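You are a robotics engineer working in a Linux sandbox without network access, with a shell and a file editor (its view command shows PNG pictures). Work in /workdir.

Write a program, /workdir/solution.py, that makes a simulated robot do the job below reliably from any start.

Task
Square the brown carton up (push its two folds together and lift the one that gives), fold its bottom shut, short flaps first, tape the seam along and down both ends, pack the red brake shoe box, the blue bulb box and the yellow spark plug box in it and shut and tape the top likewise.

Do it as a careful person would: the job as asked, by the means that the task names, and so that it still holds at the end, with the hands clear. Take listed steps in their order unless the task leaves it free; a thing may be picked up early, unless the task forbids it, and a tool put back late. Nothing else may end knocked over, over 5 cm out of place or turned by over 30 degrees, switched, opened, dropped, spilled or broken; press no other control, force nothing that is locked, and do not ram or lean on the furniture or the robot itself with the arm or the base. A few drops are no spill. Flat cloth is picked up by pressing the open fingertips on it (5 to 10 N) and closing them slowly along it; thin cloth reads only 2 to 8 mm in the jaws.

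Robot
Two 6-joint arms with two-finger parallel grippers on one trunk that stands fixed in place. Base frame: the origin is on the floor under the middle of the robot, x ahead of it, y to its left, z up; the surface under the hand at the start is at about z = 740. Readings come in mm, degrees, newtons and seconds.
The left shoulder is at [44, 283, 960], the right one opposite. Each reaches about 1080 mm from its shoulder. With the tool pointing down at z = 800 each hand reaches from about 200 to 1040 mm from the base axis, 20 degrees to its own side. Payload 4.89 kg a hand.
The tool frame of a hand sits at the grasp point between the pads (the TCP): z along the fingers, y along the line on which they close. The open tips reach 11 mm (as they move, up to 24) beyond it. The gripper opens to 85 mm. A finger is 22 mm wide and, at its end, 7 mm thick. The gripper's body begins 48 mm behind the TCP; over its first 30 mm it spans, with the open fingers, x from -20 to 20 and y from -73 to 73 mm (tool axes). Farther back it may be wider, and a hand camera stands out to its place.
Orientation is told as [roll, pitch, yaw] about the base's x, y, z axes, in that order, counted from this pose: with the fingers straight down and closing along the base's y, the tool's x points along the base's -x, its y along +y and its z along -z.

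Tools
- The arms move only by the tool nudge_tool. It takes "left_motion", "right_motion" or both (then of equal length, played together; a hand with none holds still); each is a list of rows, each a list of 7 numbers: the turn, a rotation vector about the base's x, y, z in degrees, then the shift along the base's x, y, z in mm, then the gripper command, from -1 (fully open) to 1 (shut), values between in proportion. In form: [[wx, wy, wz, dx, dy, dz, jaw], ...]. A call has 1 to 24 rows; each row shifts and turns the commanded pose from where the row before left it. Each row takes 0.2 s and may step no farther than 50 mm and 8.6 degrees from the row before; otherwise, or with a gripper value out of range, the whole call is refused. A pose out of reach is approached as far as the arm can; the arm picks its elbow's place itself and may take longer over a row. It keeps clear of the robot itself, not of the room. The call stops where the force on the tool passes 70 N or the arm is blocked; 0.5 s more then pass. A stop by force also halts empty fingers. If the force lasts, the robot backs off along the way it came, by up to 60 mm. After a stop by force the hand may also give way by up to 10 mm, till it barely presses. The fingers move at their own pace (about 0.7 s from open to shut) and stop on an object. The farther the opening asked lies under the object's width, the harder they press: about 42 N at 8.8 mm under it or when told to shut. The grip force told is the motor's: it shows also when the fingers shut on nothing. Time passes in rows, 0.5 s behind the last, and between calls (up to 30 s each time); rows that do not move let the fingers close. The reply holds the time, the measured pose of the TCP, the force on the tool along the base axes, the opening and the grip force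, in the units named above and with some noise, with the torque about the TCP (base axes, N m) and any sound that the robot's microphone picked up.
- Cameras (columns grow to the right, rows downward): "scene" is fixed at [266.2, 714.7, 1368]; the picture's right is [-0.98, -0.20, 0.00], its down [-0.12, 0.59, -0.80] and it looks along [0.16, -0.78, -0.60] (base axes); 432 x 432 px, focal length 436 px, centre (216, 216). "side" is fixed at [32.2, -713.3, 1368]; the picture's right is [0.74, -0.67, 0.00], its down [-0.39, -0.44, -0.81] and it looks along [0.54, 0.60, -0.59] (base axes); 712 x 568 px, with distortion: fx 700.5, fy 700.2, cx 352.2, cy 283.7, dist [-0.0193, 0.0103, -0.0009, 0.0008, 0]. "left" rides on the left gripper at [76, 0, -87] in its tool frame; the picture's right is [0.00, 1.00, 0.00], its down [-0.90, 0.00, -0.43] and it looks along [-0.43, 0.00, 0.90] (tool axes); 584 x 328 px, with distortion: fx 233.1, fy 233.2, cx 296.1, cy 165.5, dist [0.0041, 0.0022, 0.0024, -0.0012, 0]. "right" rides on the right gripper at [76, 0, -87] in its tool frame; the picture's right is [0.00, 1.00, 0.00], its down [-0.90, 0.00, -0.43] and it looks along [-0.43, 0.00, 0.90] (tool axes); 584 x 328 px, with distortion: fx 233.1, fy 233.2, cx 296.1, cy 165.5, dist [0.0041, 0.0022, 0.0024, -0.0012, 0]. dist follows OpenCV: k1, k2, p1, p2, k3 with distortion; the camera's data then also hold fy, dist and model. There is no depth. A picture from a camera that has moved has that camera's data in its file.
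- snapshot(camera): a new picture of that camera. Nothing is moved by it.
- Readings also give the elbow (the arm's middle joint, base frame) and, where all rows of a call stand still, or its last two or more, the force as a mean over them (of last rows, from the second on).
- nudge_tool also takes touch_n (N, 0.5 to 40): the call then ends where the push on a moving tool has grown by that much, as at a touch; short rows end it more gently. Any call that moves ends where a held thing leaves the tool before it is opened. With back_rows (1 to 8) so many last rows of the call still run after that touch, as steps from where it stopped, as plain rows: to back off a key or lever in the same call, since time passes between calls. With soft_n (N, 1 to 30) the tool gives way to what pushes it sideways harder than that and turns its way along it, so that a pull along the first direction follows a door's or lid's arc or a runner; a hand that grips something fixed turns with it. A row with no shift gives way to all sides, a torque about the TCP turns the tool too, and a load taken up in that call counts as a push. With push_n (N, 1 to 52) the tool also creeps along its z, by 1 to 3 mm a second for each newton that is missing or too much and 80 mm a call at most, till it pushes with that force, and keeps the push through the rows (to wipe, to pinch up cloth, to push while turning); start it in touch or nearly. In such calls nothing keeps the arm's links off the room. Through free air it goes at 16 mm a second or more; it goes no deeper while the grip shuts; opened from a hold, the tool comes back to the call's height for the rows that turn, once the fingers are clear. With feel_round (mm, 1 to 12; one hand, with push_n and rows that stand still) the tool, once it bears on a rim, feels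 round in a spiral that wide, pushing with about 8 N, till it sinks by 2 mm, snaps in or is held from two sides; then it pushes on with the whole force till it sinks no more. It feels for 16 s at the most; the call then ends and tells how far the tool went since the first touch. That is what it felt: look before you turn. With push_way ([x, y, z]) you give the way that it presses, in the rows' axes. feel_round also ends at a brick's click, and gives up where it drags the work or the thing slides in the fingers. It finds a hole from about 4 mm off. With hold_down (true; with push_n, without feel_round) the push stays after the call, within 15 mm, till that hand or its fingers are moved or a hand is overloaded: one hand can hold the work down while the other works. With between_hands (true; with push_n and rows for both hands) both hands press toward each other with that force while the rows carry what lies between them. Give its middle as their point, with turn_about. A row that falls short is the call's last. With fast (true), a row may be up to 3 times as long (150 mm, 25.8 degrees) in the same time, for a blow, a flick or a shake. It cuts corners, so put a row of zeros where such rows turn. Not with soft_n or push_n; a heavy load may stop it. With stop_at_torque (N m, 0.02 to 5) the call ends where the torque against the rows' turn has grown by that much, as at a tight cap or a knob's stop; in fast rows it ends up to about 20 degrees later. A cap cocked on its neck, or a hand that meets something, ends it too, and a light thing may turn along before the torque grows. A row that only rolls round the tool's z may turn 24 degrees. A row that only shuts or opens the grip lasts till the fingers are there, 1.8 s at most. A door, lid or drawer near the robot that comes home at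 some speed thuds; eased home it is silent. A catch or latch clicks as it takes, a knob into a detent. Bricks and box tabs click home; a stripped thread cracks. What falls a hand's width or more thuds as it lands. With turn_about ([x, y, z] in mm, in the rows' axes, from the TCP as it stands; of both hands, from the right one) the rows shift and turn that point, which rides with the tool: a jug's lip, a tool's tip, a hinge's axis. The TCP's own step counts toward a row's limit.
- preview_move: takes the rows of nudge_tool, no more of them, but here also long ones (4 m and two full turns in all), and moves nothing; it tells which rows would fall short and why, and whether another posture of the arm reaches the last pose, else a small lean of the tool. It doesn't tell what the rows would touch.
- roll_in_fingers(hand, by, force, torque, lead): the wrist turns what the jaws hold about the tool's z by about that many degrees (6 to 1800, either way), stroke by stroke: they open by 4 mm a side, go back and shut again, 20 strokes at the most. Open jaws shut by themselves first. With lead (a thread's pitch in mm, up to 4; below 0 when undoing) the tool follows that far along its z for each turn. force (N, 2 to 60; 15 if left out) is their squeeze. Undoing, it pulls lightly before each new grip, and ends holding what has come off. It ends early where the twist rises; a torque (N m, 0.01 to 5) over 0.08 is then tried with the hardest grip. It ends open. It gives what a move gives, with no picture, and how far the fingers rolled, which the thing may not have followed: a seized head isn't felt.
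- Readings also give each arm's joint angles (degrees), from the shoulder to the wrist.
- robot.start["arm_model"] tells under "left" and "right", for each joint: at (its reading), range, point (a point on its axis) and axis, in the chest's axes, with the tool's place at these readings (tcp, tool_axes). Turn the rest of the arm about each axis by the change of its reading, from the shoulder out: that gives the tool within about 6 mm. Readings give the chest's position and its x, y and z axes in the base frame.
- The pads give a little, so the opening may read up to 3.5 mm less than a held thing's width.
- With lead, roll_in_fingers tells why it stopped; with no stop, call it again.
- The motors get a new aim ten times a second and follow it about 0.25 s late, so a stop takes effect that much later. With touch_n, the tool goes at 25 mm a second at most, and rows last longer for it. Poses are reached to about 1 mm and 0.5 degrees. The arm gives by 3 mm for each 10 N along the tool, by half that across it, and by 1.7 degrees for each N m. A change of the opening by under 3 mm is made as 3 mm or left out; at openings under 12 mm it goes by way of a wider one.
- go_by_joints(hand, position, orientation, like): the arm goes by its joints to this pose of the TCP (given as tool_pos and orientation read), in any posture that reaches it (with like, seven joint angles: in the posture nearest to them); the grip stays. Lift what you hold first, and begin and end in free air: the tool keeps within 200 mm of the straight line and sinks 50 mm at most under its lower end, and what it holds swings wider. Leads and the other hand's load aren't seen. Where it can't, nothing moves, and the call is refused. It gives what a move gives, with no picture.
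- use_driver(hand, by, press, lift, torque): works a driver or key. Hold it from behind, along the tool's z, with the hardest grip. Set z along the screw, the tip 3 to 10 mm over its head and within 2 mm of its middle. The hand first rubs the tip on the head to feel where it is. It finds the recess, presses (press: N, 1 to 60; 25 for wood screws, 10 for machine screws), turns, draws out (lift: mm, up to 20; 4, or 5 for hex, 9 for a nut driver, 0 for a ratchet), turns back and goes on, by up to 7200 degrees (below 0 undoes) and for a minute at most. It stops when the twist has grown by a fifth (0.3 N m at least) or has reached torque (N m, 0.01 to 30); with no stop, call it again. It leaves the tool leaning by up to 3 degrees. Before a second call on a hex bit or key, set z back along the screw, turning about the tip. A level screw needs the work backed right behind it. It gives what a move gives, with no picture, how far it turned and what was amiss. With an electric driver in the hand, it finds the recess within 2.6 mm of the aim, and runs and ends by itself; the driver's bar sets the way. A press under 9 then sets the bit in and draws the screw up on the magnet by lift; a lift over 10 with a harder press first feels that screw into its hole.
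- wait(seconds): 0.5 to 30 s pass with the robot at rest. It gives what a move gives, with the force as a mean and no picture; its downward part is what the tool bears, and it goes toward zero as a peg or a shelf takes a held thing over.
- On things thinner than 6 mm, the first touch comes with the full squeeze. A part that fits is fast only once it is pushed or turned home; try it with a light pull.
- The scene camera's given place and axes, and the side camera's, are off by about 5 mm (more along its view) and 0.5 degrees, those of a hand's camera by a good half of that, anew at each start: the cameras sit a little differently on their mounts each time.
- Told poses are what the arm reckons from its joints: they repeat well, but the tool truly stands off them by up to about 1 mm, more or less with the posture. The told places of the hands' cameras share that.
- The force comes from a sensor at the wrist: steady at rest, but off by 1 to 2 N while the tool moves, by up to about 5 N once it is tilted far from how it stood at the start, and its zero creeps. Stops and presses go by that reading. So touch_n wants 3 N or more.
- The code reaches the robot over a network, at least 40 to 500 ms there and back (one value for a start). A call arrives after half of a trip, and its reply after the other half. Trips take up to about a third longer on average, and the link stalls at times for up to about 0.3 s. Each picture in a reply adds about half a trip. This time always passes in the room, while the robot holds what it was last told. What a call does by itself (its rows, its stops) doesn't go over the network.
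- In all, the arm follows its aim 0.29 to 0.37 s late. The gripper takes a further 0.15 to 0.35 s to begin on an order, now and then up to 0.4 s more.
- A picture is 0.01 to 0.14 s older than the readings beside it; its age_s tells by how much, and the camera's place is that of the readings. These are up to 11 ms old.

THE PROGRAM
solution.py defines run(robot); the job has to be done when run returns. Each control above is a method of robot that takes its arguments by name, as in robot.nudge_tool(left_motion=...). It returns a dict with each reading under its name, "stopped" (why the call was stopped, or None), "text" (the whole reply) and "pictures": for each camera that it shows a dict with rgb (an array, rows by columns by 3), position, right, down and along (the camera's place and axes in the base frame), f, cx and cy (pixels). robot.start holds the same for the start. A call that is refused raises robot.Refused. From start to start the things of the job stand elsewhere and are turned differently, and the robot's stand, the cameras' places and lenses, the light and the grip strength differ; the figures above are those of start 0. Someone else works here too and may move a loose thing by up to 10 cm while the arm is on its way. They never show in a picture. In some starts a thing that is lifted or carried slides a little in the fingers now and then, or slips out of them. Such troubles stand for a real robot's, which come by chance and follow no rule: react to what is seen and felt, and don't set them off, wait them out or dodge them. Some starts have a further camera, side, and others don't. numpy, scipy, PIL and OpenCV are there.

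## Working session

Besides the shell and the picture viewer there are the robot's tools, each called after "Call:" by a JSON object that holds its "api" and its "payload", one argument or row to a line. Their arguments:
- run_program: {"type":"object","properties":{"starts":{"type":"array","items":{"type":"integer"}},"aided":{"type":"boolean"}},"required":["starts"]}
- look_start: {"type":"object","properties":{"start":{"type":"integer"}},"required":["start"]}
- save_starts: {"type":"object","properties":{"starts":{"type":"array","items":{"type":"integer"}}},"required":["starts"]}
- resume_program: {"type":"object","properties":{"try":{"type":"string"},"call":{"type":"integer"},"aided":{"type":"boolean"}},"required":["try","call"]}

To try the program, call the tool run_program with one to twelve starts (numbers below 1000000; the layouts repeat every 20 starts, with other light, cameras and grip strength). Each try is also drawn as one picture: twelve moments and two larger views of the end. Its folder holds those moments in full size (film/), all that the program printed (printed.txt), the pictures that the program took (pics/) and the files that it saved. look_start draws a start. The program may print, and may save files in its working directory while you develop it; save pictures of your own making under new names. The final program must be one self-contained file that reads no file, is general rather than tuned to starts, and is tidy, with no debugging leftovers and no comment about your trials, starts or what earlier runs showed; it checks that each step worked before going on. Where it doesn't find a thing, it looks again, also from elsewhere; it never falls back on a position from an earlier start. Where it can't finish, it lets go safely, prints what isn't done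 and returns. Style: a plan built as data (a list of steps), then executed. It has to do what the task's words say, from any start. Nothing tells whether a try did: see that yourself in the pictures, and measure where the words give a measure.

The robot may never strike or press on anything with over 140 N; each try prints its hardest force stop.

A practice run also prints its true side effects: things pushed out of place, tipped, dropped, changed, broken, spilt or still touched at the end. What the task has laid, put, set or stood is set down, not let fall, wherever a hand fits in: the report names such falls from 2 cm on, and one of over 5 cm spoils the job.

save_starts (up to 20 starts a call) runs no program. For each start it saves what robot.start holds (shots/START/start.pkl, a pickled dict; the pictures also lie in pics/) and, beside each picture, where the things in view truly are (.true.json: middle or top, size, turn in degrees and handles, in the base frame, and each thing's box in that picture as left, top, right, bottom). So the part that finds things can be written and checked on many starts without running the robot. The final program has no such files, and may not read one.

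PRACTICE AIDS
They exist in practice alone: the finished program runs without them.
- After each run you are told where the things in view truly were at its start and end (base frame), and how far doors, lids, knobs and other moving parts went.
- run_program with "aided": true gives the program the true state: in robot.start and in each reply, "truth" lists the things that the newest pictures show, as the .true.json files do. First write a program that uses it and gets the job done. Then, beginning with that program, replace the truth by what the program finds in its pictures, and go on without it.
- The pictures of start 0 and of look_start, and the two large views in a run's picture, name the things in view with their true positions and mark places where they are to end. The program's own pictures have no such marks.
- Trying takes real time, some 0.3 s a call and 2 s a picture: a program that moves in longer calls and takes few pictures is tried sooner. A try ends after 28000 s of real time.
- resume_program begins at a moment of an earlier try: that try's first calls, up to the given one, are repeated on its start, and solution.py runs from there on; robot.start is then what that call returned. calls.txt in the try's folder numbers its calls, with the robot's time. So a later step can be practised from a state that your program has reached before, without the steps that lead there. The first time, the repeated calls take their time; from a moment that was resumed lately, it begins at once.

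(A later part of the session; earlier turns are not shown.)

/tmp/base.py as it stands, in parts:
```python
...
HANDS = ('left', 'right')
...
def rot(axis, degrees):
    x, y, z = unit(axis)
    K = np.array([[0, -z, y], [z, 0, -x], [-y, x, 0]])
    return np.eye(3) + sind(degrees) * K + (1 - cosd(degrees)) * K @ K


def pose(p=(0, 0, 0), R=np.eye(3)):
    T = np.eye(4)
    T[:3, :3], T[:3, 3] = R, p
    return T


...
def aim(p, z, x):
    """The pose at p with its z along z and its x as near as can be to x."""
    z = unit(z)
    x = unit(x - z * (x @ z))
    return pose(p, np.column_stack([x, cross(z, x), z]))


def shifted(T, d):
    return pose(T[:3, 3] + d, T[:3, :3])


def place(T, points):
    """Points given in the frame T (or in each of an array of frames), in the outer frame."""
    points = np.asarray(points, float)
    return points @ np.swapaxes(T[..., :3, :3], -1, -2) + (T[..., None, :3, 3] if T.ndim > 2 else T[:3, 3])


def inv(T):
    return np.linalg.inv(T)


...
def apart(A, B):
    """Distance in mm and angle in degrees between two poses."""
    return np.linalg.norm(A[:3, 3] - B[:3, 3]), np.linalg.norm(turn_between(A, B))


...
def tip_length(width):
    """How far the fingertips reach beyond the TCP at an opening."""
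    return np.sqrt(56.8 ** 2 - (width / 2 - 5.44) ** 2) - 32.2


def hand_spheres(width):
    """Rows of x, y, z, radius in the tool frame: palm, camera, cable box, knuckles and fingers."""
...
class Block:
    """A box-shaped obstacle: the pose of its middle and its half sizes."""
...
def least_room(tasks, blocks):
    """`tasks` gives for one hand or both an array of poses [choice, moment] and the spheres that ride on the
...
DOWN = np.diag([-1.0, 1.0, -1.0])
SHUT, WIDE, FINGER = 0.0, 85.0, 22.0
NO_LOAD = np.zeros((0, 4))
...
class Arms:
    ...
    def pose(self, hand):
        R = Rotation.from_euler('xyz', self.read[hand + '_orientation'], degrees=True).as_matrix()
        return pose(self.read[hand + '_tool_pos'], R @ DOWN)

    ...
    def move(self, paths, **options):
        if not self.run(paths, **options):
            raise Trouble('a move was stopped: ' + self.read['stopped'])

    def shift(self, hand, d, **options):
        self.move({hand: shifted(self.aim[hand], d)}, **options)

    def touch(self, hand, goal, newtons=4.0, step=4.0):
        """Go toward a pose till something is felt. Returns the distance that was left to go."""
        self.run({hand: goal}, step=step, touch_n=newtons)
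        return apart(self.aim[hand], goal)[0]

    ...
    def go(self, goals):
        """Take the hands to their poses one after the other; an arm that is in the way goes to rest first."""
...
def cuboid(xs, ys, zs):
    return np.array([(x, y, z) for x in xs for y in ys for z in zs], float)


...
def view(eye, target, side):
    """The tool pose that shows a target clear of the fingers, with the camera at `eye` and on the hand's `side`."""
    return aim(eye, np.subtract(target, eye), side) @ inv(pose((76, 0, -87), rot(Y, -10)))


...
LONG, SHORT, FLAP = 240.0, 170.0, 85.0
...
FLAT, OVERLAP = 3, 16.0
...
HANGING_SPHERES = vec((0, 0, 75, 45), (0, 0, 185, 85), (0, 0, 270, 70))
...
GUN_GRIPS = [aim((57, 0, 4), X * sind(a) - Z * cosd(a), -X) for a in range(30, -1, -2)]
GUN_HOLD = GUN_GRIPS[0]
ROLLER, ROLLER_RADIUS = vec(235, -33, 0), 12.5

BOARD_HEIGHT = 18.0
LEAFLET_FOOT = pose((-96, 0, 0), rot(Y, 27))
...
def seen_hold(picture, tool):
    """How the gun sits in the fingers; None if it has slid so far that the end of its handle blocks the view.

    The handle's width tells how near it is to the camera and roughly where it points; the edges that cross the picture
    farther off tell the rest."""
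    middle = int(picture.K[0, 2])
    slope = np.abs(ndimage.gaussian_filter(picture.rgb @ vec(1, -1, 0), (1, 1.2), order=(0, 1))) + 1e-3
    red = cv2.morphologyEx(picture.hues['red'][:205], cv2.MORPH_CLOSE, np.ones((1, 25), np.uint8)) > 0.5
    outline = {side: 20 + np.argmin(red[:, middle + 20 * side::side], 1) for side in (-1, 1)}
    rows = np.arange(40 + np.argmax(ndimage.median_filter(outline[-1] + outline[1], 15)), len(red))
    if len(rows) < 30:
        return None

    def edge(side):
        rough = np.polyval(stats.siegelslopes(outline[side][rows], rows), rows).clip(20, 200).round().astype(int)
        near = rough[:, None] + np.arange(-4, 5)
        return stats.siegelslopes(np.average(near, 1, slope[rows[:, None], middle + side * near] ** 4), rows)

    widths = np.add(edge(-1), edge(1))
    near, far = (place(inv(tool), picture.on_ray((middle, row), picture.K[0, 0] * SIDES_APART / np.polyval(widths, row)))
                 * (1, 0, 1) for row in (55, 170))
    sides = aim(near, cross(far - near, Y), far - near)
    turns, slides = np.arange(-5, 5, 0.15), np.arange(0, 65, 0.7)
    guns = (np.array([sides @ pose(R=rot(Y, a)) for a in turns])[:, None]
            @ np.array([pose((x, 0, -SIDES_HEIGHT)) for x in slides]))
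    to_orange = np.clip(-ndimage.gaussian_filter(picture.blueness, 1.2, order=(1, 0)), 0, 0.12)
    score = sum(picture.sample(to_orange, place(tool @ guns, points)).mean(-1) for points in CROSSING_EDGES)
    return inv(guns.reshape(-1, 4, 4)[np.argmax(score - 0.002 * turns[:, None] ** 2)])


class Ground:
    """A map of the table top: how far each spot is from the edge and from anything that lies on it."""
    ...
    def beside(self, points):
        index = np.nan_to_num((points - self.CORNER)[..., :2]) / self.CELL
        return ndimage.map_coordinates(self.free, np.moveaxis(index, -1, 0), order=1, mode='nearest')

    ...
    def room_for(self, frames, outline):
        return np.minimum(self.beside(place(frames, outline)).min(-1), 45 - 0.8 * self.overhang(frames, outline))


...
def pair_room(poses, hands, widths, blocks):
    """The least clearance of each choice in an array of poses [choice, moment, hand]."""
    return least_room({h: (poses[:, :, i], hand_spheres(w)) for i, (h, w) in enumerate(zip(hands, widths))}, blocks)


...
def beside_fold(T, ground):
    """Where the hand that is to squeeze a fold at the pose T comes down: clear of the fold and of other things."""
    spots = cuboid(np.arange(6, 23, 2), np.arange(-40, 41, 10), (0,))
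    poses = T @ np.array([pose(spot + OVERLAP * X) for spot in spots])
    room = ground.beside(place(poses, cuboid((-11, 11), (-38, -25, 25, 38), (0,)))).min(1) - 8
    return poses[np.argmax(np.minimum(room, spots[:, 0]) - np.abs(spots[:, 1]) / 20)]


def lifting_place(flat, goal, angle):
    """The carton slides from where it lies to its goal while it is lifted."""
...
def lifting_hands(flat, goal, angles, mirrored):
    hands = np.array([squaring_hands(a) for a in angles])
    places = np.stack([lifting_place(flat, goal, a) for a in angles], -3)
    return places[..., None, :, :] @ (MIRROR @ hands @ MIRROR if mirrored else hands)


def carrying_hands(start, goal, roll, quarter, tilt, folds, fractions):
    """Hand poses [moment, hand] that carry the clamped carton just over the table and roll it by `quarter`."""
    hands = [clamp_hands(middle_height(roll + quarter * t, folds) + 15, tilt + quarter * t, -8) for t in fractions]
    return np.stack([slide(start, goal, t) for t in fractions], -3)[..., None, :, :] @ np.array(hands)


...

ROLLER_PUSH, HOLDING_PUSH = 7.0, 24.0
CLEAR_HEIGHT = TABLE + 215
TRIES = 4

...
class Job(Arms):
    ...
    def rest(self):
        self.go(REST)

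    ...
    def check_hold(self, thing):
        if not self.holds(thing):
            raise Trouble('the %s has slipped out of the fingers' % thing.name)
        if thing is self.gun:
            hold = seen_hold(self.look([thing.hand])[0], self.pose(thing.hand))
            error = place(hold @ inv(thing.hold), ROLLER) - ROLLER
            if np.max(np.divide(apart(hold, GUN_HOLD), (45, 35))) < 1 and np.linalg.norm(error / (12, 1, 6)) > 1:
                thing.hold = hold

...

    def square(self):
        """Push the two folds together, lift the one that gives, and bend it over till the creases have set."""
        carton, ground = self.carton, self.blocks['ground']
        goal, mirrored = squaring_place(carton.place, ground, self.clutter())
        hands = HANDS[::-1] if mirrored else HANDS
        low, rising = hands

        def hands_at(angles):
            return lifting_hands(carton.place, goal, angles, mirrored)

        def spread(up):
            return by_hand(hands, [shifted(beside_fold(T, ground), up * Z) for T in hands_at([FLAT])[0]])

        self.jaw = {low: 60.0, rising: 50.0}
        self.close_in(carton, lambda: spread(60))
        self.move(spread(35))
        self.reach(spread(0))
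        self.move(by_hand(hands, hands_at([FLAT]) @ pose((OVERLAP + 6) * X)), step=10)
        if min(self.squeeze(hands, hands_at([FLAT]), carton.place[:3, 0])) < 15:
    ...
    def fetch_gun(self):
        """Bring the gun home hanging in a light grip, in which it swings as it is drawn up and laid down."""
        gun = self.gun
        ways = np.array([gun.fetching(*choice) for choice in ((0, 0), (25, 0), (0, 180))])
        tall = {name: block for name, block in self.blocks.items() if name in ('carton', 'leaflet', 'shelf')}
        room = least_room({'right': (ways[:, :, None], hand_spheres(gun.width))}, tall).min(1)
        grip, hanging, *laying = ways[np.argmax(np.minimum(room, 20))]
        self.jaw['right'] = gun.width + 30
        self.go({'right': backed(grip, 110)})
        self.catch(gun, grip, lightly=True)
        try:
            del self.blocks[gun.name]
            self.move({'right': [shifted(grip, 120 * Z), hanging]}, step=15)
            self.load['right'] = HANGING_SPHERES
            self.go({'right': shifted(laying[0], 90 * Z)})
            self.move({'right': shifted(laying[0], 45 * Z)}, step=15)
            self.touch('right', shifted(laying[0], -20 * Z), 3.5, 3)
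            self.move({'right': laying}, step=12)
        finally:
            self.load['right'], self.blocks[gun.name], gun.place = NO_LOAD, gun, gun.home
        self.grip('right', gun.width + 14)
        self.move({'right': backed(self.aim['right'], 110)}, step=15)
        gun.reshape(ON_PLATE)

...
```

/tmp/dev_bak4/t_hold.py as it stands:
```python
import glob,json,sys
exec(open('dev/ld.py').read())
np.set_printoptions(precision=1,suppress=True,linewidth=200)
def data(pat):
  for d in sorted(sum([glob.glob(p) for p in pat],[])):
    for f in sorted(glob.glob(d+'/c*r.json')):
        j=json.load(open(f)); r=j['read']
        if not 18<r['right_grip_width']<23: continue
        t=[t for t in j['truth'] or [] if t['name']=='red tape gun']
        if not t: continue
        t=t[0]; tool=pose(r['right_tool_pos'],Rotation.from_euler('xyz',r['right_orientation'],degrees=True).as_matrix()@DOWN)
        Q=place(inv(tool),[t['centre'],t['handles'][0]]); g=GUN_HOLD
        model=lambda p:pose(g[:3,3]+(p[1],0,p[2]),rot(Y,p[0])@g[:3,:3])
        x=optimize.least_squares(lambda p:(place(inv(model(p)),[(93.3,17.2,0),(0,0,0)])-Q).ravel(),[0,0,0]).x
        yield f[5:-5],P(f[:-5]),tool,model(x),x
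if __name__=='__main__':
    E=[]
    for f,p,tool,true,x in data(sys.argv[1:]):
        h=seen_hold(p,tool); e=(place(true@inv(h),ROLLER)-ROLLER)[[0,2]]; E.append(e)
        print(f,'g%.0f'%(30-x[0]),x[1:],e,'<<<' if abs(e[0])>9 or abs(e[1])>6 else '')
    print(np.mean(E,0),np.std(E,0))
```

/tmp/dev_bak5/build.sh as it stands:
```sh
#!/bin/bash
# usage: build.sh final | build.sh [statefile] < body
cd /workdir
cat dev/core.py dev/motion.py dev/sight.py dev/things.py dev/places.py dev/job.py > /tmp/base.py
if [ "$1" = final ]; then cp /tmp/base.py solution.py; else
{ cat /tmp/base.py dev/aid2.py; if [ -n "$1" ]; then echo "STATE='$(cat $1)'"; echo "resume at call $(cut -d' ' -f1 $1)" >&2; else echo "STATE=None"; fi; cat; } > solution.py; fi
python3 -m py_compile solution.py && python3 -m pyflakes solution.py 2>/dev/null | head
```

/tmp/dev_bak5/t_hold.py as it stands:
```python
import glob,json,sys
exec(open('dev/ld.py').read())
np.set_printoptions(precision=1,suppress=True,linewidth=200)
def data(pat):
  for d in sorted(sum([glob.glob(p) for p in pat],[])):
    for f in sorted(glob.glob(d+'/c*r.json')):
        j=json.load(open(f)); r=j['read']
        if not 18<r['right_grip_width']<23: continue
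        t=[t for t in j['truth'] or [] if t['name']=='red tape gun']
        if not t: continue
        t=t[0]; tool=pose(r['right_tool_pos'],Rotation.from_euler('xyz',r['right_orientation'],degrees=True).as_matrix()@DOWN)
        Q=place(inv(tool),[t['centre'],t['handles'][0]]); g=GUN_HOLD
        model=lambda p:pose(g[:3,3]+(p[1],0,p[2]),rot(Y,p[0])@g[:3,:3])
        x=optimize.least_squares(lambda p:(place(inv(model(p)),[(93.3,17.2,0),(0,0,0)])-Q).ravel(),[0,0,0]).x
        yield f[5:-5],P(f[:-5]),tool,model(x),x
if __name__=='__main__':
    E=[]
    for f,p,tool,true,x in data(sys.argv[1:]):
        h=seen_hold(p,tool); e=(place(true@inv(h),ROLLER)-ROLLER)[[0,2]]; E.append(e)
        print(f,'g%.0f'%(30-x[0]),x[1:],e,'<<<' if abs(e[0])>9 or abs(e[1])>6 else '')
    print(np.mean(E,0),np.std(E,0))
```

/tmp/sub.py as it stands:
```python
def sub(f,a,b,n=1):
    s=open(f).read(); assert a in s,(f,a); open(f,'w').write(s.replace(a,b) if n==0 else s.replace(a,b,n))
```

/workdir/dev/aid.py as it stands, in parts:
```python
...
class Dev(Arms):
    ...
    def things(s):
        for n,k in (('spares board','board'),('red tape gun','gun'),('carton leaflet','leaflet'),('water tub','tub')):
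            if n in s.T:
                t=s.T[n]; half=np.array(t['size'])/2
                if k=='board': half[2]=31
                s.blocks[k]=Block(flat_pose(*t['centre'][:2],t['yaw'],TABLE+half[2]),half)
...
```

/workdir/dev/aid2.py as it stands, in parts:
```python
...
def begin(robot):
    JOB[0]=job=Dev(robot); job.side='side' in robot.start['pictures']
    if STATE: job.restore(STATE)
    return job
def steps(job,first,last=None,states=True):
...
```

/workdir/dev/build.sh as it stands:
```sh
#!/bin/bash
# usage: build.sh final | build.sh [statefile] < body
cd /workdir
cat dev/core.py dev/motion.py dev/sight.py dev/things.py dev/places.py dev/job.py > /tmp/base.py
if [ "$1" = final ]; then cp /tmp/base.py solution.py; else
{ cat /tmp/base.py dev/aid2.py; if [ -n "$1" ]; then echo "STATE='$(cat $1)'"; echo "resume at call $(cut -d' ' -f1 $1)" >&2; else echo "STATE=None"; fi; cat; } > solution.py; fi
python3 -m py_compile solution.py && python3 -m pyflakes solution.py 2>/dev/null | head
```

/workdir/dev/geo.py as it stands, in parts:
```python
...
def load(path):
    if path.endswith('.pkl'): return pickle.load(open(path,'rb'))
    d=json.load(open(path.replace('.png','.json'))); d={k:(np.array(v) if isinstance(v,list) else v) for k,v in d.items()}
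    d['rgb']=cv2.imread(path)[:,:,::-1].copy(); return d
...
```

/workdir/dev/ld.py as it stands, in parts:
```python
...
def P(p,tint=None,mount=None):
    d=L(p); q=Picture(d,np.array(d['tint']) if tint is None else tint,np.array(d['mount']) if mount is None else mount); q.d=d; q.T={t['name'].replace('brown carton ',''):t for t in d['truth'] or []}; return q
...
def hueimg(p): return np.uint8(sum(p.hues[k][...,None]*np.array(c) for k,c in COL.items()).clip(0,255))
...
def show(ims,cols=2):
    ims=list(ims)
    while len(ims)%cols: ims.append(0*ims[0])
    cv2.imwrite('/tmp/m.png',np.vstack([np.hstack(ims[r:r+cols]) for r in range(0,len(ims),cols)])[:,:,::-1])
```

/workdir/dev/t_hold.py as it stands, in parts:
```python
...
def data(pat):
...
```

```bash
cd /workdir/runs; awk '/== 5 /,/gun in hand/' 058_start52/log.txt | cut -c1-220 | head -70; grep "^14[6-9] \|^15[0-2] " 058_start52/text.txt | sed 's/left_[a-z_ ]*: [^|]*| //g' | cut -c1-700
```

```text
[95 210s] == 5 tape the bottom wall 421 {'nudge_tool': 264, 'snapshot': 79, 'wait': 34}
[98 215s]   fit carton (90,-180,[88,88,53,53,0,0,0,0]) (458, -217, -125) q0.93 n18076 err [nan, nan] 0.6
[98 215s]   fit carton (90,-180,[90,90,90,90,0,0,0,0]) (457, -220, -126) q0.96 n15759 err [nan, nan] -0.1
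[105 227s] held [-0.5, -0.0, -2.1]
[108 230s]   fit carton (90,-180,[90,90,90,90,0,0,0,0]) (457, -219, -123) q0.87 n27721 err [nan, nan] 0.0
[111 236s]   fit tape gun (0,) (364, -607, 0) q0.82 n5996 err [-4.1, -0.8] 0.0
[113 239s]   touch right 0.0 [-0.7, 0.3, 0.6] 
[116 248s]    OFF {'right': [0.0, 0.0]} {'right': [-27.0, 31.0, 0.0, 68.0, 62.0, 107.0, -21.0]} stopped in row 14 (right hand): the held thing left the tool; the commanded pose is now the measured one
[116 248s] TROUBLE tape (0,) a move was stopped: stopped in row 14 (right hand): the held thing left the tool; the commanded pose is now the measured one
[117 248s] t116 [385.0, -169.0, 876.0] -123.0 90  bw92 lw88 rw88 bbf90 lbf90 rbf90 fbf90 btf1 ltf0 rtf0 ftf1
[119 250s]   touch right 0.0 [0.5, -0.9, 0.4] 
[121 255s]   touch left 0.0 [-0.1, 0.5, -1.2] 
[124 259s]   fit tape gun (0,) (965, -817, -6) q-0.01 n0 err [598.6, -221.1] -6.3
[124 259s]   fit tape gun (1,) (961, -737, 36) q0.00 n0 err [564.6, -78.3] 36.5
[124 259s]   fit tape gun (2,) (1062, -480, -55) q0.00 n0 err [667.7, 41.7] -55.4
[124 259s]   fit tape gun (3,) (955, -518, -37) q0.00 n0 err [579.0, 28.5] -36.8
[133 277s]   fit tape gun (0,) (319, -532, -16) q0.13 n2341 err [-0.5, 1.8] -8.1
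[133 277s]   fit tape gun (1,) (320, -536, 164) q0.40 n2532 err [-188.0, 15.7] -7.9
[133 277s]   fit tape gun (2,) (319, -531, -8) q0.74 n4026 err [-0.5, 16.1] 0.1
[133 277s]   fit tape gun (3,) (320, -534, -7) q0.67 n3649 err [0.5, 14.8] 1.2
[136 282s]   fit tape gun (2,) (319, -532, -8) q0.78 n3706 err [0.1, 15.7] 0.2
[136 282s]   fit tape gun (0,) (333, -528, 173) q0.99 n1441 err [-175.2, 8.2] 1.4
[136 282s]   fit tape gun (1,) (333, -528, 174) q0.99 n1407 err [-175.6, 8.3] 1.5
[136 282s]   fit tape gun (3,) (323, -532, -8) q0.75 n3542 err [4.0, 14.9] 0.1
[136 282s] FETCH 2 (319, -532, -8) true [[321.0, -531.0, 772.0]] -8.0 90
[139 288s]   touch right 0.0 [0.3, -0.2, 1.0] 
[148 308s]   touch right 0.0 [0.3, 0.5, 1.1] 
[150 317s]    OFF {'right': [0.0, 0.0]} {'right': [-52.0, -2.0, 0.0, 148.0, 147.0, 87.0, -62.0]} stopped in row 11 (right hand): the force on the tool passed its limit at 70 N (the readings are from after the stop); the 
[150 317s] TROUBLE tape (0,) a move was stopped: stopped in row 11 (right hand): the force on the tool passed its limit at 70 N (the readings are from after the stop); the commanded pose is now the measured one
[151 317s] t150 [385.0, -169.0, 876.0] -123.0 90  bw92 lw88 rw88 bbf53 lbf89 rbf89 fbf53 btf1 rtf0 ftf1
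[153 319s]   touch left 0.0 [1.0, 0.5, -0.6] 
[155 328s]   touch right 0.0 [0.0, 0.0, 0.3] 
[157 330s]   fit tape gun (2,) (320, -547, -1) q0.55 n2973 err [-0.7, 17.4] 0.4
[157 330s]   fit tape gun (0,) (333, -542, -175) q0.98 n1132 err [-172.1, -19.0] 6.0
[157 330s]   fit tape gun (1,) (333, -539, -174) q0.99 n1106 err [-171.9, -17.7] 6.9
[157 330s]   fit tape gun (3,) (324, -542, -4) q0.50 n2732 err [3.8, 17.4] -2.5
[159 332s]   fit tape gun (2,) (318, -547, -1) q0.78 n3820 err [-3.0, 17.0] 0.3
[159 332s]   fit tape gun (0,) (336, -543, -179) q0.98 n1576 err [-170.5, -13.9] 2.0
[159 332s]   fit tape gun (1,) (333, -542, -180) q1.00 n1474 err [-173.9, -11.4] 1.3
[159 332s]   fit tape gun (3,) (320, -547, -1) q0.78 n3698 err [-0.8, 16.7] 0.1
[159 332s] FETCH 2 (318, -547, -1) true [[321.0, -547.0, 772.0]] -1.0 90
[162 338s]   touch right 0.0 [1.1, -0.3, 1.1] 
[169 356s]   touch right 0.0 [-0.7, 0.6, -3.0] 
[176 374s]   fit tape gun (0,) (412, -598, -12) q0.64 n4690 err [-2.0, 0.9] -0.8
[176 374s]   fit tape gun (1,) (410, -596, 169) q0.10 n1380 err [-193.5, 5.6] 0.2
[176 374s]   fit tape gun (2,) (408, -597, -11) q0.33 n2223 err [-5.7, 4.0] 0.2
[176 374s]   fit tape gun (3,) (410, -596, -11) q0.36 n2435 err [-3.8, 4.9] 0.5
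[179 377s]   fit tape gun (0,) (412, -598, -12) q0.64 n4899 err [-1.9, 0.7] -0.5
[179 377s]   fit tape gun (1,) (421, -597, 168) q0.78 n1728 err [-183.3, 6.5] -0.7
[179 377s]   fit tape gun (2,) (413, -597, -9) q0.28 n2145 err [-0.9, 7.0] 2.1
[179 377s]   fit tape gun (3,) (417, -596, -8) q0.32 n2415 err [2.8, 9.5] 3.1
[182 379s]   fit carton (90,-180,[88,88,53,53,0,0,0,0]) (458, -211, 58) q0.95 n7678 err [nan, nan] 1.3
[182 379s]   fit carton (90,-180,[90,90,90,90,0,0,0,0]) (435, -250, -120) q0.82 n6694 err [nan, nan] 2.6
[185 382s]   fit carton (90,-180,[88,88,53,53,0,0,0,0]) (458, -211, -122) q0.94 n8050 err [nan, nan] 1.1
[185 382s]   fit carton (90,-180,[90,90,90,90,0,0,0,0]) (437, -249, -121) q0.84 n7188 err [nan, nan] 2.0
[192 393s] held [-0.1, -0.2, -2.7]
[195 397s]   fit carton (90,-180,[90,90,90,90,0,0,0,0]) (459, -221, -123) q0.86 n28468 err [2.5, -2.4] -1.3
[199 400s]   fit carton (90,-180,[90,90,90,90,0,0,0,0]) (459, -221, -123) q0.86 n28343 err [2.5, -2.6] -1.3
[202 406s]   fit tape gun (0,) (411, -599, -12) q0.83 n6128 err [-3.6, 0.2] -0.7
[202 406s]   fit tape gun (1,) (401, -597, 168) q0.95 n3080 err [-203.3, 5.8] -0.7
[202 406s]   fit tape gun (2,) (416, -596, -11) q0.30 n2521 err [2.0, 4.2] 0.0
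[202 406s]   fit tape gun (3,) (420, -597, -11) q0.34 n2920 err [6.0, 2.4] -0.3
[204 410s]   touch right 0.0 [-0.7, 0.4, 0.8] 
[208 418s] gun in hand [0.0, 0.0, 0.0] g0 30 N 42.0 true [1.6, -3.6, 1.9] w 22.0
146 t: 302.0 | right_tool_pos: [547.8, -536.0, 1124.0] | right_orientation: [0.1, -28.2, 10.3] | right_wrist_force: [-0.4, 0.3, 0.8] | right_wrist_torque: [-0.06, -0.05, -0.07] | right_grip_width: 29.0 | right_finger_force: 0.1 | right_joint angles: [-39.7, -14.2, 0.0, 114.1, 118.8, 68.6, -46.4] | right_elbow: [-16.0, -348.0, 1372.2] | right joints allow a turn about the tool's z of: [220.0, -120.0] | chest position: [-0.0, -0.0, 959.8] | chest axes: [[1.0, 0.0, 0.0], [0.0, 1.0, 0.0], [0.0, 0.0, 1.0]]
147 t: 303.3 | right_tool_pos: [547.9, -536.0, 1079.3] | right_orientation: [0.2, -28.3, 10.3] | right_wrist_force: [-0.3, 0.2, 1.0] | right_wrist_torque: [-0.04, -0.01, -0.06] | right_grip_width: 29.0 | right_finger_force: 0.0 | right_joint angles: [-39.7, -12.6, 0.0, 119.7, 125.9, 68.6, -46.4] | right_elbow: [-7.1, -354.9, 1375.1] | right joints allow a turn about the tool's z of: [220.0, -120.0] | chest position: [-0.0, -0.0, 959.8] | chest axes: [[1.0, 0.0, 0.0], [0.0, 1.0, 0.0], [0.0, 0.0, 1.0]]
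148 t: 308.4 | right_tool_pos: [548.0, -536.1, 1013.1] | right_orientation: [0.1, -28.3, 10.3] | right_wrist_force: [0.3, 0.5, 1.1] | right_wrist_torque: [-0.08, 0.06, -0.07] | right_grip_width: 29.0 | right_finger_force: 0.1 | right_joint angles: [-39.6, -8.5, 0.0, 126.9, 137.4, 68.7, -46.4] | right_elbow: [16.0, -375.0, 1380.0] | right joints allow a turn about the tool's z of: [220.0, -120.0] | chest position: [-0.0, -0.0, 959.8] | chest axes: [[1.0, 0.0, 0.0], [0.0, 1.0, 0.0], [0.0, 0.0, 1.0]]
149 t: 313.9 | right_tool_pos: [385.2, -564.6, 887.5] | right_orientation: [0.2, -12.1, 10.3] | right_wrist_force: [0.2, 0.6, 1.1] | right_wrist_torque: [-0.1, 0.03, -0.04] | right_grip_width: 29.0 | right_finger_force: 0.1 | right_joint angles: [-54.4, -15.2, 0.0, 145.8, 135.6, 79.0, -64.2] | right_elbow: [0.9, -325.1, 1369.9] | right joints allow a turn about the tool's z of: [240.0, -110.0] | chest position: [-0.0, -0.0, 959.8] | chest axes: [[1.0, 0.0, 0.0], [0.0, 1.0, 0.0], [0.0, 0.0, 1.0]]
150 t: 316.6 | right_tool_pos: [366.5, -569.6, 819.0] | right_orientation: [0.6, -3.5, 10.3] | right_wrist_force: [-1.2, -0.7, 2.7] | right_wrist_torque: [-0.14, -0.07, -0.04] | right_grip_width: 28.7 | right_finger_force: 4.9 | right_joint angles: [-51.8, -2.1, 0.0, 148.3, 147.3, 86.6, -62.1] | right_elbow: [56.0, -403.8, 1385.0] | right joints allow a turn about the tool's z of: [230.0, -110.0] | chest position: [0.2, -0.1, 959.8] | chest axes: [[1.0, 0.0, -0.0002], [0.0, 1.0, 0.0], [0.0002, 0.0, 1.0]] | stops so far: 1, the hardest at 70 N | stopped in row 11 (right hand): the force on the tool passed its limit at 70 N (the readings are from after the stop); the commanded pose is now the 
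152 t: 317.8 | right_tool_pos: [366.3, -569.5, 820.0] | right_orientation: [0.8, -4.0, 10.2] | right_wrist_force: [-1.1, 0.2, 4.1] | right_mean force: [-1.11, -0.1, 3.83] | right_wrist_torque: [-0.07, -0.09, -0.02] | right_grip_width: 28.7 | right_finger_force: 1.0 | right_joint angles: [-52.2, -2.4, 0.0, 148.5, 147.3, 86.1, -62.4] | right_elbow: [55.0, -402.0, 1385.0] | chest position: [-0.1, 0.1, 959.8] | chest axes: [[1.0, 0.0, 0.0001], [0.0, 1.0, -0.0001], [-0.0001, 0.0001, 1.0]] | stops so far: 1, the hardest at 70 N
```

```bash
cd /workdir/runs; grep "^13[89] \|^14[0-3] \|^16[2-7] " 058_start52/text.txt | sed 's/left_[a-z_ ]*: [^|]*| //g; s/right_joint angles.*chest axes[^|]*//' | cut -c1-400; grep "^11[4-6] " 058_start52/text.txt | sed 's/left_[a-z_ ]*: [^|]*| //g; s/right_joint angles.*chest axes[^|]*//' | cut -c1-400; grep -n "finger_force" 057_start*/text.txt | sed 's/left_[a-z_ ]*: [^|]*| //g' | grep -o "^[^ ]* \|right_grip_width: [0-9.]* | right_finger_force: [0-9.]*" | paste - - | awk '$7>2 && $7<18' | head -60
```

```text
138 t: 285.9 | right_tool_pos: [310.1, -529.5, 811.5] | right_orientation: [0.0, 25.1, -7.6] | right_wrist_force: [0.5, -0.4, 0.4] | right_wrist_torque: [0.07, 0.03, -0.02] | right_grip_width: 61.9 | right_finger_force: 0.0 | 
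139 t: 288.4 | right_tool_pos: [291.2, -527.0, 770.9] | right_orientation: [0.0, 25.1, -7.6] | right_wrist_force: [0.3, -0.2, 1.0] | right_wrist_torque: [0.04, -0.03, 0.0] | right_grip_width: 61.9 | right_finger_force: 0.1 | 
140 t: 289.8 | right_tool_pos: [291.2, -527.0, 771.0] | right_orientation: [0.0, 25.0, -7.7] | right_wrist_force: [0.0, -1.0, 0.6] | right_mean force: [0.33, -0.4, 1.25] | right_wrist_torque: [0.18, -0.02, -0.1] | right_grip_width: 33.9 | right_finger_force: 33.3 | 
141 t: 291.4 | right_tool_pos: [290.8, -527.4, 838.6] | right_orientation: [-0.2, 25.0, -7.6] | right_wrist_force: [0.5, 0.2, -0.1] | right_wrist_torque: [0.0, 0.06, 0.01] | right_grip_width: 29.0 | right_finger_force: 0.1 | | stopped in row 5 (right hand): the held thing left the tool; the commanded pose is now the measured one
142 t: 296.0 | right_tool_pos: [284.5, -525.6, 1122.5] | right_orientation: [-0.1, 0.0, -7.7] | right_wrist_force: [0.3, 0.5, 0.0] | right_wrist_torque: [-0.06, 0.03, -0.02] | right_grip_width: 29.0 | right_finger_force: 0.0 | 
143 t: 297.2 | right_tool_pos: [284.2, -526.2, 1192.4] | right_orientation: [-0.2, 0.0, -7.7] | right_wrist_force: [0.3, 0.6, 0.1] | right_wrist_torque: [-0.09, 0.02, -0.02] | right_grip_width: 29.0 | right_finger_force: 0.1 | 
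162 t: 338.1 | right_tool_pos: [289.2, -547.4, 771.0] | right_orientation: [0.0, 25.1, -0.7] | right_wrist_force: [1.1, -0.3, 1.1] | right_wrist_torque: [0.05, 0.06, -0.01] | right_grip_width: 61.9 | right_finger_force: 0.0 | | stops so far: 1, the hardest at 70 N
163 t: 339.6 | right_tool_pos: [289.5, -547.4, 769.9] | right_orientation: [0.1, 25.1, -0.7] | right_wrist_force: [1.2, 0.0, 1.3] | right_mean force: [1.08, -0.07, 1.37] | right_wrist_torque: [0.05, 0.02, 0.07] | right_grip_width: 33.9 | right_finger_force: 32.9 | | stops so far: 1, the hardest at 70 N
164 t: 345.2 | right_tool_pos: [283.1, -546.7, 1122.2] | right_orientation: [0.3, 0.5, -0.5] | right_wrist_force: [0.4, 0.3, -4.0] | right_wrist_torque: [-0.02, 0.29, -0.01] | right_grip_width: 33.9 | right_finger_force: 27.6 | | stops so far: 1, the hardest at 70 N
165 t: 346.4 | right_tool_pos: [282.5, -546.7, 1191.9] | right_orientation: [0.3, 0.4, -0.5] | right_wrist_force: [0.0, 0.1, -4.2] | right_wrist_torque: [-0.01, 0.24, -0.01] | right_grip_width: 33.9 | right_finger_force: 27.1 | | stops so far: 1, the hardest at 70 N
166 t: 348.5 | right_tool_pos: [548.1, -535.2, 1194.5] | right_orientation: [0.0, -28.2, 10.1] | right_wrist_force: [-0.6, 0.8, -3.4] | right_wrist_torque: [-0.18, 0.24, -0.11] | right_grip_width: 33.9 | right_finger_force: 26.8 | | stops so far: 1, the hardest at 70 N
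167 t: 350.0 | right_tool_pos: [548.4, -535.4, 1124.4] | right_orientation: [0.0, -28.3, 10.1] | right_wrist_force: [-0.5, 0.0, -3.7] | right_mean force: [-0.38, 0.22, -3.96] | right_wrist_torque: [-0.06, 0.23, -0.05] | right_grip_width: 33.9 | right_finger_force: 26.5 | | stops so far: 1, the hardest at 70 N
114 t: 241.7 | right_tool_pos: [421.4, -607.9, 773.8] | right_orientation: [-0.1, -30.0, 0.3] | right_wrist_force: [-0.5, -0.3, 0.6] | right_mean force: [-1.1, 0.07, 3.08] | right_wrist_torque: [-0.14, -0.19, 0.02] | right_grip_width: 22.0 | right_finger_force: 42.4 | 
115 t: 244.2 | right_tool_pos: [476.4, -607.7, 875.7] | right_orientation: [0.2, 6.7, 0.3] | right_wrist_force: [-0.4, 0.2, -3.7] | right_wrist_torque: [-0.12, 0.12, -0.01] | right_grip_width: 22.0 | right_finger_force: 41.6 | 
116 t: 247.8 | right_tool_pos: [575.3, -607.2, 1021.1] | right_orientation: [0.4, 40.2, 0.5] | right_wrist_force: [0.5, -1.2, 0.7] | right_wrist_torque: [0.16, -0.01, -0.11] | right_grip_width: 0.0 | right_finger_force: 31.9 | | stopped in row 14 (right hand): the held thing left the tool; the commanded pose is now the measured one
```

```bash
cd /workdir; export OMP_NUM_THREADS=1; cat > /tmp/t5.py <<'E'
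exec(open('dev/ld.py').read())
ims=[]
for f in ['054_start30/c123r','055_start36/c138r']:
    p=P('runs/'+f); ims+= [p.rgb,hueimg(p)]
show(ims,2)
E
python3 /tmp/t5.py; awk '/== 8 /,/== 9/' runs/058_start45/log.txt | cut -c1-200; awk '/== 8 /,/== 9/' runs/058_start52/log.txt | cut -c1-200
```

```text
[258 544s] == 8 pack the blue bulb box wall 1158 {'nudge_tool': 883, 'snapshot': 157, 'wait': 53}
[261 552s]   fit blue box (18.0,False) (473, 132, 122) q0.87 n3058 err [-0.6, -1.5] 0.4
[263 556s]   touch left 12.2 [-0.4, -0.2, -0.2] stopped in row 9 (left hand): the force on the tool changed 
[263 556s] TROUBLE pack ('blue',) something was in the way
[264 556s] t263 [527.0, -265.0, 792.0] -126.0 90  bw92 lw88 rw88 bbf90 rbf90 fbf90 btf1 rtf0 ftf0
[267 566s]   touch left 0.0 [-0.3, -0.4, -0.3] 
[269 575s]   touch right 0.0 [-1.9, -1.0, 2.1] 
[271 577s]   fit blue box (18.0,False) (407, 108, 123) q0.78 n3241 err [-1.9, -2.5] -0.4
[280 599s]   fit blue box (18.0,False) (408, 109, 123) q0.80 n3083 err [-1.3, -1.3] -0.3
[280 599s]   fit blue box (18.0,False) (408, 109, 123) q0.80 n3083 err [-1.3, -1.3] -0.3
[280 599s]   fit blue box (0,False) (405, 108, 122) q0.76 n2763 err [-4.3, -1.9] -1.2
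[282 603s]   fit blue box (18.0,False) (408, 108, -57) q0.87 n3051 err [-0.9, -1.9] -0.3
[284 608s]   touch left 0.0 [-0.2, -0.5, -0.1] 
[288 614s] box in hand w 44.5 ('true', [-0.6, 0.3, -1.0], 0)
[293 624s]   fit carton (90,0,[90,90,90,90,0,0,0,0]) (455, -217, -125) q0.89 n20982 err [-0.1, -0.6] 0.8
[294 624s] box in hand w 44.5 ('true', [0.3, 0.0, -1.1], 0)
[297 640s]   touch left 9.9 [-0.6, -0.1, 1.0] stopped in row 9 (left hand): the force on the tool changed 
[302 648s]   fit blue box (7.0,False) (405, -252, 108) q0.82 n1476 err [-0.4, 0.6] -0.0
[302 648s]   fit blue box (7.0,True) (404, -253, 107) q0.83 n1479 err [-1.2, -0.0] -1.0
[303 648s] s8 [527.0, -265.0, 792.0] -126.0 90  bw92 lw88 rw88 bbf90 lbf90 rbf90 fbf90 btf1 ltf0 rtf0 ftf0
[303 648s] == 9 pack the yellow spark plug box wall 1332 {'nudge_tool': 1025, 'snapshot': 184, 'wait': 56}
[340 630s] == 8 pack the blue bulb box wall 1297 {'nudge_tool': 1026, 'snapshot': 157, 'wait': 49}
[342 635s]   fit blue box (18.0,False) (445, 179, 124) q0.85 n2924 err [0.5, 0.5] 0.1
[344 639s]   touch left 0.0 [0.7, -0.3, 0.1] 
[346 642s] TROUBLE pack ('blue',) the blue box was not caught
[347 642s] t346 [529.0, -269.0, 792.0] -127.0 90  bw92 rw88 bbf90 lbf90 rbf90 fbf90 btf1 rtf0 ftf0
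[347 642s] Traceback (most recent call last):
  File "solution.py", line 1961, in steps
    if not job.do(*entry): job.say('GAVE UP at',k,brief=True); break
           ~~~~~~^^^^^^^^
  File "solution.py", line 1339, in do
    trouble = self.attempt(step, *details)
  File "solution.py", line 1869, in attempt
    if s.troubles>=s.most or s.read['t']>1300: raise KeyError('enough')
                                               ^^^^^^^^^^^^^^^^^^^^^^^^
KeyError: 'enough'
```

View /tmp/m.png

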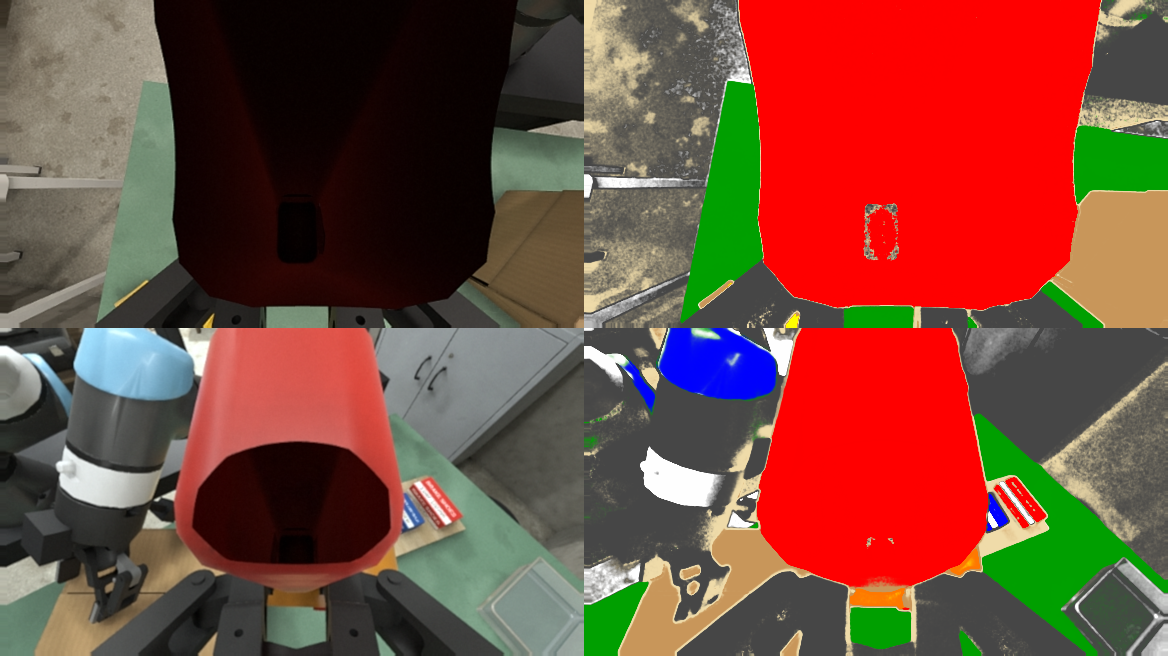

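```bash
cd /workdir; export OMP_NUM_THREADS=1; cat > /tmp/t6.py <<'E'
__name__='x'
exec(open('dev/t_hold.py').read())
R=[]
for f,picture,tool,true,x in data(['runs/05[0-8]_*']):
    middle = int(picture.K[0, 2])
    red = cv2.morphologyEx(picture.hues['red'][:205], cv2.MORPH_CLOSE, np.ones((1, 25), np.uint8)) > 0.5
    outline = {side: 20 + np.argmin(red[:, middle + 20 * side::side], 1) for side in (-1, 1)}
    w=ndimage.median_filter(outline[-1] + outline[1], 15)
    R.append((w[-1],w.argmax(),f,round(30-x[0]),x[1:].round().tolist()))
R.sort(reverse=True)
for r in R[:26]: print(*r)
E
python3 /tmp/t6.py
```

```text
318 0 054_start30/c127r 43 [-6.0, -1.0]
317 0 054_start30/c123r 44 [-5.0, 0.0]
234 196 058_start50/c111r 46 [-25.0, 5.0]
230 194 058_start50/c106r 46 [-24.0, 4.0]
226 176 055_start36/c138r 41 [-13.0, -2.0]
223 187 055_start36/c181r 42 [-14.0, -3.0]
220 173 055_start36/c127r 41 [-12.0, -2.0]
185 152 055_start36/c176r 40 [-13.0, -2.0]
168 149 055_start36/c166r 40 [-13.0, -2.0]
157 117 054_start30/c214r 37 [-15.0, -2.0]
143 0 055_start31/c132r 30 [-10.0, -4.0]
124 0 055_start31/c144r 30 [-11.0, -4.0]
122 83 058_start46/c355r 34 [-13.0, -3.0]
121 0 055_start31/c186r 30 [-11.0, -5.0]
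120 0 055_start31/c182r 30 [-11.0, -4.0]
120 0 055_start31/c172r 30 [-11.0, -5.0]
118 0 055_start31/c127r 30 [-10.0, -5.0]
105 54 058_start46/c340r 33 [-11.0, -3.0]
104 0 058_start49/c413r 35 [-5.0, 1.0]
103 0 058_start50/c451r 35 [-8.0, -0.0]
102 0 058_start49/c376r 34 [-4.0, 1.0]
101 57 058_start46/c351r 32 [-12.0, -2.0]
101 0 058_start49/c417r 35 [-5.0, 0.0]
100 78 055_start36/c123r 37 [-10.0, -2.0]
99 0 058_start50/c455r 34 [-8.0, -0.0]
99 0 058_start49/c403r 34 [-5.0, 1.0]
```

```bash
cd /workdir; export OMP_NUM_THREADS=1; cat > /tmp/e2.py <<'E'
exec(open('/tmp/sub.py').read())
f='dev/things.py'
sub(f,'''    """How the gun sits in the fingers; None if it has slid so far that the end of its handle blocks the view.

    The handle's width tells how near it is to the camera and roughly where it points; the edges that cross the picture
    farther off tell the rest."""
''','''    """How the gun sits in the fingers. The handle's width tells how near it is to the camera and roughly where it
    points; the edges that cross the picture farther off tell the rest."""
''')
sub(f,'''    rows = np.arange(40 + np.argmax(ndimage.median_filter(outline[-1] + outline[1], 15)), len(red))
    if len(rows) < 30:
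        return None
''','''    across = ndimage.median_filter(outline[-1] + outline[1], 15)
    if across[-1] > 160:
        return BLOCKING_HOLD
    rows = np.arange(40 + np.argmax(across[:130]), len(red))
''')
sub(f,'''GUN_HOLD = GUN_GRIPS[0]
''','''GUN_HOLD = GUN_GRIPS[0]
# Slid and swung this far, the end of the handle blocks the camera's view.
BLOCKING_HOLD = pose((42, 0, 4), rot(Y, -12) @ GUN_HOLD[:3, :3])
''')
f='dev/job.py'
sub(f,'TRIES = 4','TRIES = 6')
sub(f,'''            if np.max(np.divide(apart(hold, GUN_HOLD), (45, 35))) < 1 and np.linalg.norm(error / (12, 1, 6)) > 1:
''','''            in_pads = (np.abs(hold - GUN_HOLD)[:3, 3] < (45, 1, 12)).all() and apart(hold, GUN_HOLD)[1] < 35
            if in_pads and np.linalg.norm(error / (12, 1, 6)) > 1:
''')
sub(f,'''        try:
            del self.blocks[gun.name]
            self.move({'right': [shifted(grip, 120 * Z), hanging]}, step=15)
            self.load['right'] = HANGING_SPHERES
            self.go({'right': shifted(laying[0], 90 * Z)})
''','''        self.load['right'] = HANGING_SPHERES
        del self.blocks[gun.name]
        try:
            self.move({'right': [shifted(grip, 120 * Z), hanging]}, step=15)
            self.go({'right': shifted(laying[0], 90 * Z)})
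            gun.place = gun.home
''')
sub(f,'''            self.load['right'], self.blocks[gun.name], gun.place = NO_LOAD, gun, gun.home
''','''            self.load['right'], self.blocks[gun.name] = NO_LOAD, gun
''')
E
python3 /tmp/e2.py; dev/build.sh <<'E'
def run(robot): steps(begin(robot),0)
E
python3 dev/t_hold.py 'runs/058_*' 'runs/055_*' 'runs/054_*' > /tmp/h.txt 2>&1; grep -n '<<<\|^\[' /tmp/h.txt
cat > /tmp/t4.py <<'E'
exec(open('/tmp/base.py').read())
import pickle
W=pickle.load(open('dev/worlds.pkl','rb'))
for n in range(20):
    w=W[n]; C=w['C']; o=[]
    g=Ground.__new__(Ground); g.__dict__.update(w['ground']); g.table=Block(*g.table)
    P=lifting_hands(C,C,[FLAT],False)[0]
    for T in P:
        r=[round(float(g.beside(place(T@pose((OVERLAP+gap_,0,0)),cuboid((-11, 11), (-38, -25, 25, 38), (0,)))).min())) for gap_ in (6,14,22)]
        o.append((r,((inv(T)@beside_fold(T,g))[:2,3]-(OVERLAP,0)).round().tolist()))
    print(n,o)
E
python3 /tmp/t4.py
```

```text
1:054_start30/c123r g44 [-5.1  0.1] [10.   5.3] <<<
2:054_start30/c127r g43 [-5.6 -0.9] [9.4 3.9] <<<
19:055_start36/c166r g40 [-13.3  -2.2] [ 1.4 -8.9] <<<
20:055_start36/c176r g40 [-13.4  -2.5] [ 1.3 -9.4] <<<
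80:058_start50/c106r g46 [-24.4   4.5] [-9.5 17.1] <<<
81:058_start50/c111r g46 [-24.6   5.2] [-9.8 18. ] <<<
112:[ 0.8 -0.8] [2.3 3.3]
0 [([178, 177, 177], [22.0, 0.0]), ([53, 45, 38], [22.0, 0.0])]
1 [([62, 54, 47], [22.0, 0.0]), ([84, 79, 75], [22.0, 0.0])]
2 [([64, 59, 54], [22.0, 0.0]), ([49, 41, 34], [22.0, 0.0])]
3 [([21, 13, 5], [10.0, 0.0]), ([42, 34, 26], [20.0, 0.0])]
4 [([10, 6, -1], [22.0, -40.0]), ([94, 87, 79], [22.0, -0.0])]
5 [([9, 3, -9], [10.0, 40.0]), ([41, 33, 25], [22.0, 40.0])]
6 [([149, 148, 147], [22.0, -0.0]), ([59, 53, 46], [22.0, 0.0])]
7 [([54, 46, 38], [22.0, 0.0]), ([135, 131, 128], [22.0, 0.0])]
8 [([24, 16, 8], [22.0, -40.0]), ([61, 53, 45], [22.0, 0.0])]
9 [([95, 91, 88], [22.0, 0.0]), ([14, 7, -3], [14.0, 40.0])]
10 [([11, 5, -4], [20.0, 40.0]), ([93, 85, 77], [22.0, 0.0])]
11 [([34, 26, 18], [16.0, 0.0]), ([27, 19, 11], [16.0, 40.0])]
12 [([93, 86, 79], [22.0, 0.0]), ([31, 23, 15], [14.0, 0.0])]
13 [([60, 57, 52], [22.0, 0.0]), ([46, 38, 31], [22.0, 0.0])]
14 [([106, 98, 90], [22.0, 0.0]), ([10, 0, -11], [8.0, 40.0])]
15 [([91, 83, 75], [22.0, 0.0]), ([10, -2, -11], [6.0, -40.0])]
16 [([232, 237, 243], [22.0, 0.0]), ([35, 27, 19], [22.0, -40.0])]
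17 [([23, 16, 10], [22.0, -40.0]), ([62, 54, 46], [22.0, 0.0])]
18 [([16, 8, -3], [14.0, -40.0]), ([52, 45, 38], [22.0, 0.0])]
19 [([10, 0, -10], [22.0, -40.0]), ([98, 90, 82], [22.0, 0.0])]
```

```bash
cd /workdir; export OMP_NUM_THREADS=1; cat > /tmp/e3.py <<'E'
exec(open('/tmp/sub.py').read())
f='dev/places.py'
sub(f,'''    """Where the hand that is to squeeze a fold at the pose T comes down: clear of the fold and of other things."""
''','''    """Where the hand that is to squeeze a fold at the pose T comes down, and its room to the fold and other things."""
''')
sub(f,'''    room = ground.beside(place(poses, cuboid((-11, 11), (-38, -25, 25, 38), (0,)))).min(1) - 8
    return poses[np.argmax(np.minimum(room, spots[:, 0]) - np.abs(spots[:, 1]) / 20)]
''','''    room = ground.beside(place(poses, cuboid((-11, 11), (-38, -25, 25, 38), (0,)))).min(1) - 8
    room = np.minimum(room, spots[:, 0])
    best = np.argmax(room - np.abs(spots[:, 1]) / 20)
    return poses[best], room[best]
''')
sub(f,'''def carrying_hands(''','''def dragging_place(flat, mirrored, ground):
    """A place near by at which the hands get at both folds of the flat carton; None if they do where it lies."""
    def room(at):
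        poses = lifting_hands(at, at, [FLAT], mirrored)
        arms = pair_room(poses[None], HANDS[::-1] if mirrored else HANDS, (60, 50), {})[0]
        return min(arms - 14, *(beside_fold(T, ground)[1] for T in poses[0]))

    def worth(d):
        way = np.array([shifted(flat, t * d) for t in (0.25, 0.5, 0.75, 1)])
        outline = cuboid(np.linspace(-121, 121 + SHORT, 14), np.linspace(-134, 134, 10), (0,))
        return min(room(way[-1]), ground.room_for(way, outline).min(), 15) - np.linalg.norm(d) / 20

    steps = np.arange(-100, 101, 20)
    return None if room(flat) > 2 else shifted(flat, max(cuboid(steps, steps, (0,)), key=worth))


def carrying_hands(''')
f='dev/job.py'
sub(f,'shifted(beside_fold(T, ground), up * Z)','shifted(beside_fold(T, ground)[0], up * Z)')
sub(f,'''    def square(self):
''','''    def drag(self, goal):
        """Slide the flat carton to a place, with two fingertips pressed on its middle."""
        carton = self.carton
        presses = [pose(carton.middle() + tip_length(WIDE) * Z, rot(Z, a) @ DOWN) for a in range(0, 360, 90)]
        ways = np.array([[carton.place @ T, goal @ T] for T in presses])
        rooms = {h: least_room({h: (ways, hand_spheres(WIDE))}, {}) for h in HANDS}
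        hand = max(HANDS, key=lambda h: rooms[h].max())
        start, stop = ways[np.argmax(rooms[hand])]
        self.jaw[hand] = WIDE
        self.go({hand: shifted(start, 45 * Z)})
        self.touch(hand, start)
        self.move({hand: [self.aim[hand]] * 6}, push_n=DRAGGING_PUSH)
        self.shift(hand, (stop - start)[:3, 3], step=5, push_n=DRAGGING_PUSH)
        carton.place, self.aim[hand] = goal, self.pose(hand)
        self.shift(hand, 100 * Z, step=20)

    def square(self):
''')
sub(f,'''        low, rising = hands

''','''        low, rising = hands
        roomier = dragging_place(carton.place, mirrored, ground)
        if roomier is not None:
            self.drag(roomier)

''')
sub(f,'ROLLER_PUSH, HOLDING_PUSH = 7.0, 24.0','ROLLER_PUSH, DRAGGING_PUSH, HOLDING_PUSH = 7.0, 12.0, 24.0')
E
python3 /tmp/e3.py; dev/build.sh runs/058_start41/state1.txt <<'E'
def run(robot): steps(begin(robot),1,3)
E
cat > /tmp/t4.py <<'E'
exec(open('/tmp/base.py').read())
import pickle,time
W=pickle.load(open('dev/worlds.pkl','rb'))
for n in range(20):
    w=W[n]; C=w['C']; o=[]
    g=Ground.__new__(Ground); g.__dict__.update(w['ground']); g.table=Block(*g.table)
    t=time.time(); r=dragging_place(C,False,g)
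    print(n,[round(beside_fold(T,g)[1],1) for T in lifting_hands(C,C,[FLAT],False)[0]],None if r is None else (r-C)[:2,3],round(time.time()-t,1))
E
python3 /tmp/t4.py
```

```text
0 [np.float64(22.0), np.float64(22.0)] None 0.0
1 [np.float64(22.0), np.float64(22.0)] [40.  0.] 0.9
2 [np.float64(22.0), np.float64(22.0)] None 0.0
3 [np.float64(8.8), np.float64(20.0)] None 0.0
4 [np.float64(22.0), np.float64(22.0)] None 0.0
5 [np.float64(10.0), np.float64(22.0)] None 0.0
6 [np.float64(22.0), np.float64(22.0)] None 0.0
7 [np.float64(22.0), np.float64(22.0)] None 0.0
8 [np.float64(22.0), np.float64(22.0)] None 0.0
9 [np.float64(22.0), np.float64(14.0)] None 0.0
10 [np.float64(18.9), np.float64(22.0)] None 0.0
11 [np.float64(15.9), np.float64(15.2)] None 0.0
12 [np.float64(22.0), np.float64(14.0)] None 0.0
13 [np.float64(22.0), np.float64(22.0)] None 0.0
14 [np.float64(22.0), np.float64(6.8)] None 0.0
15 [np.float64(22.0), np.float64(4.7)] None 0.0
16 [np.float64(22.0), np.float64(22.0)] None 0.0
17 [np.float64(21.6), np.float64(22.0)] None 0.0
18 [np.float64(14.0), np.float64(22.0)] None 0.0
19 [np.float64(21.5), np.float64(22.0)] None 0.0resume at call 19
```

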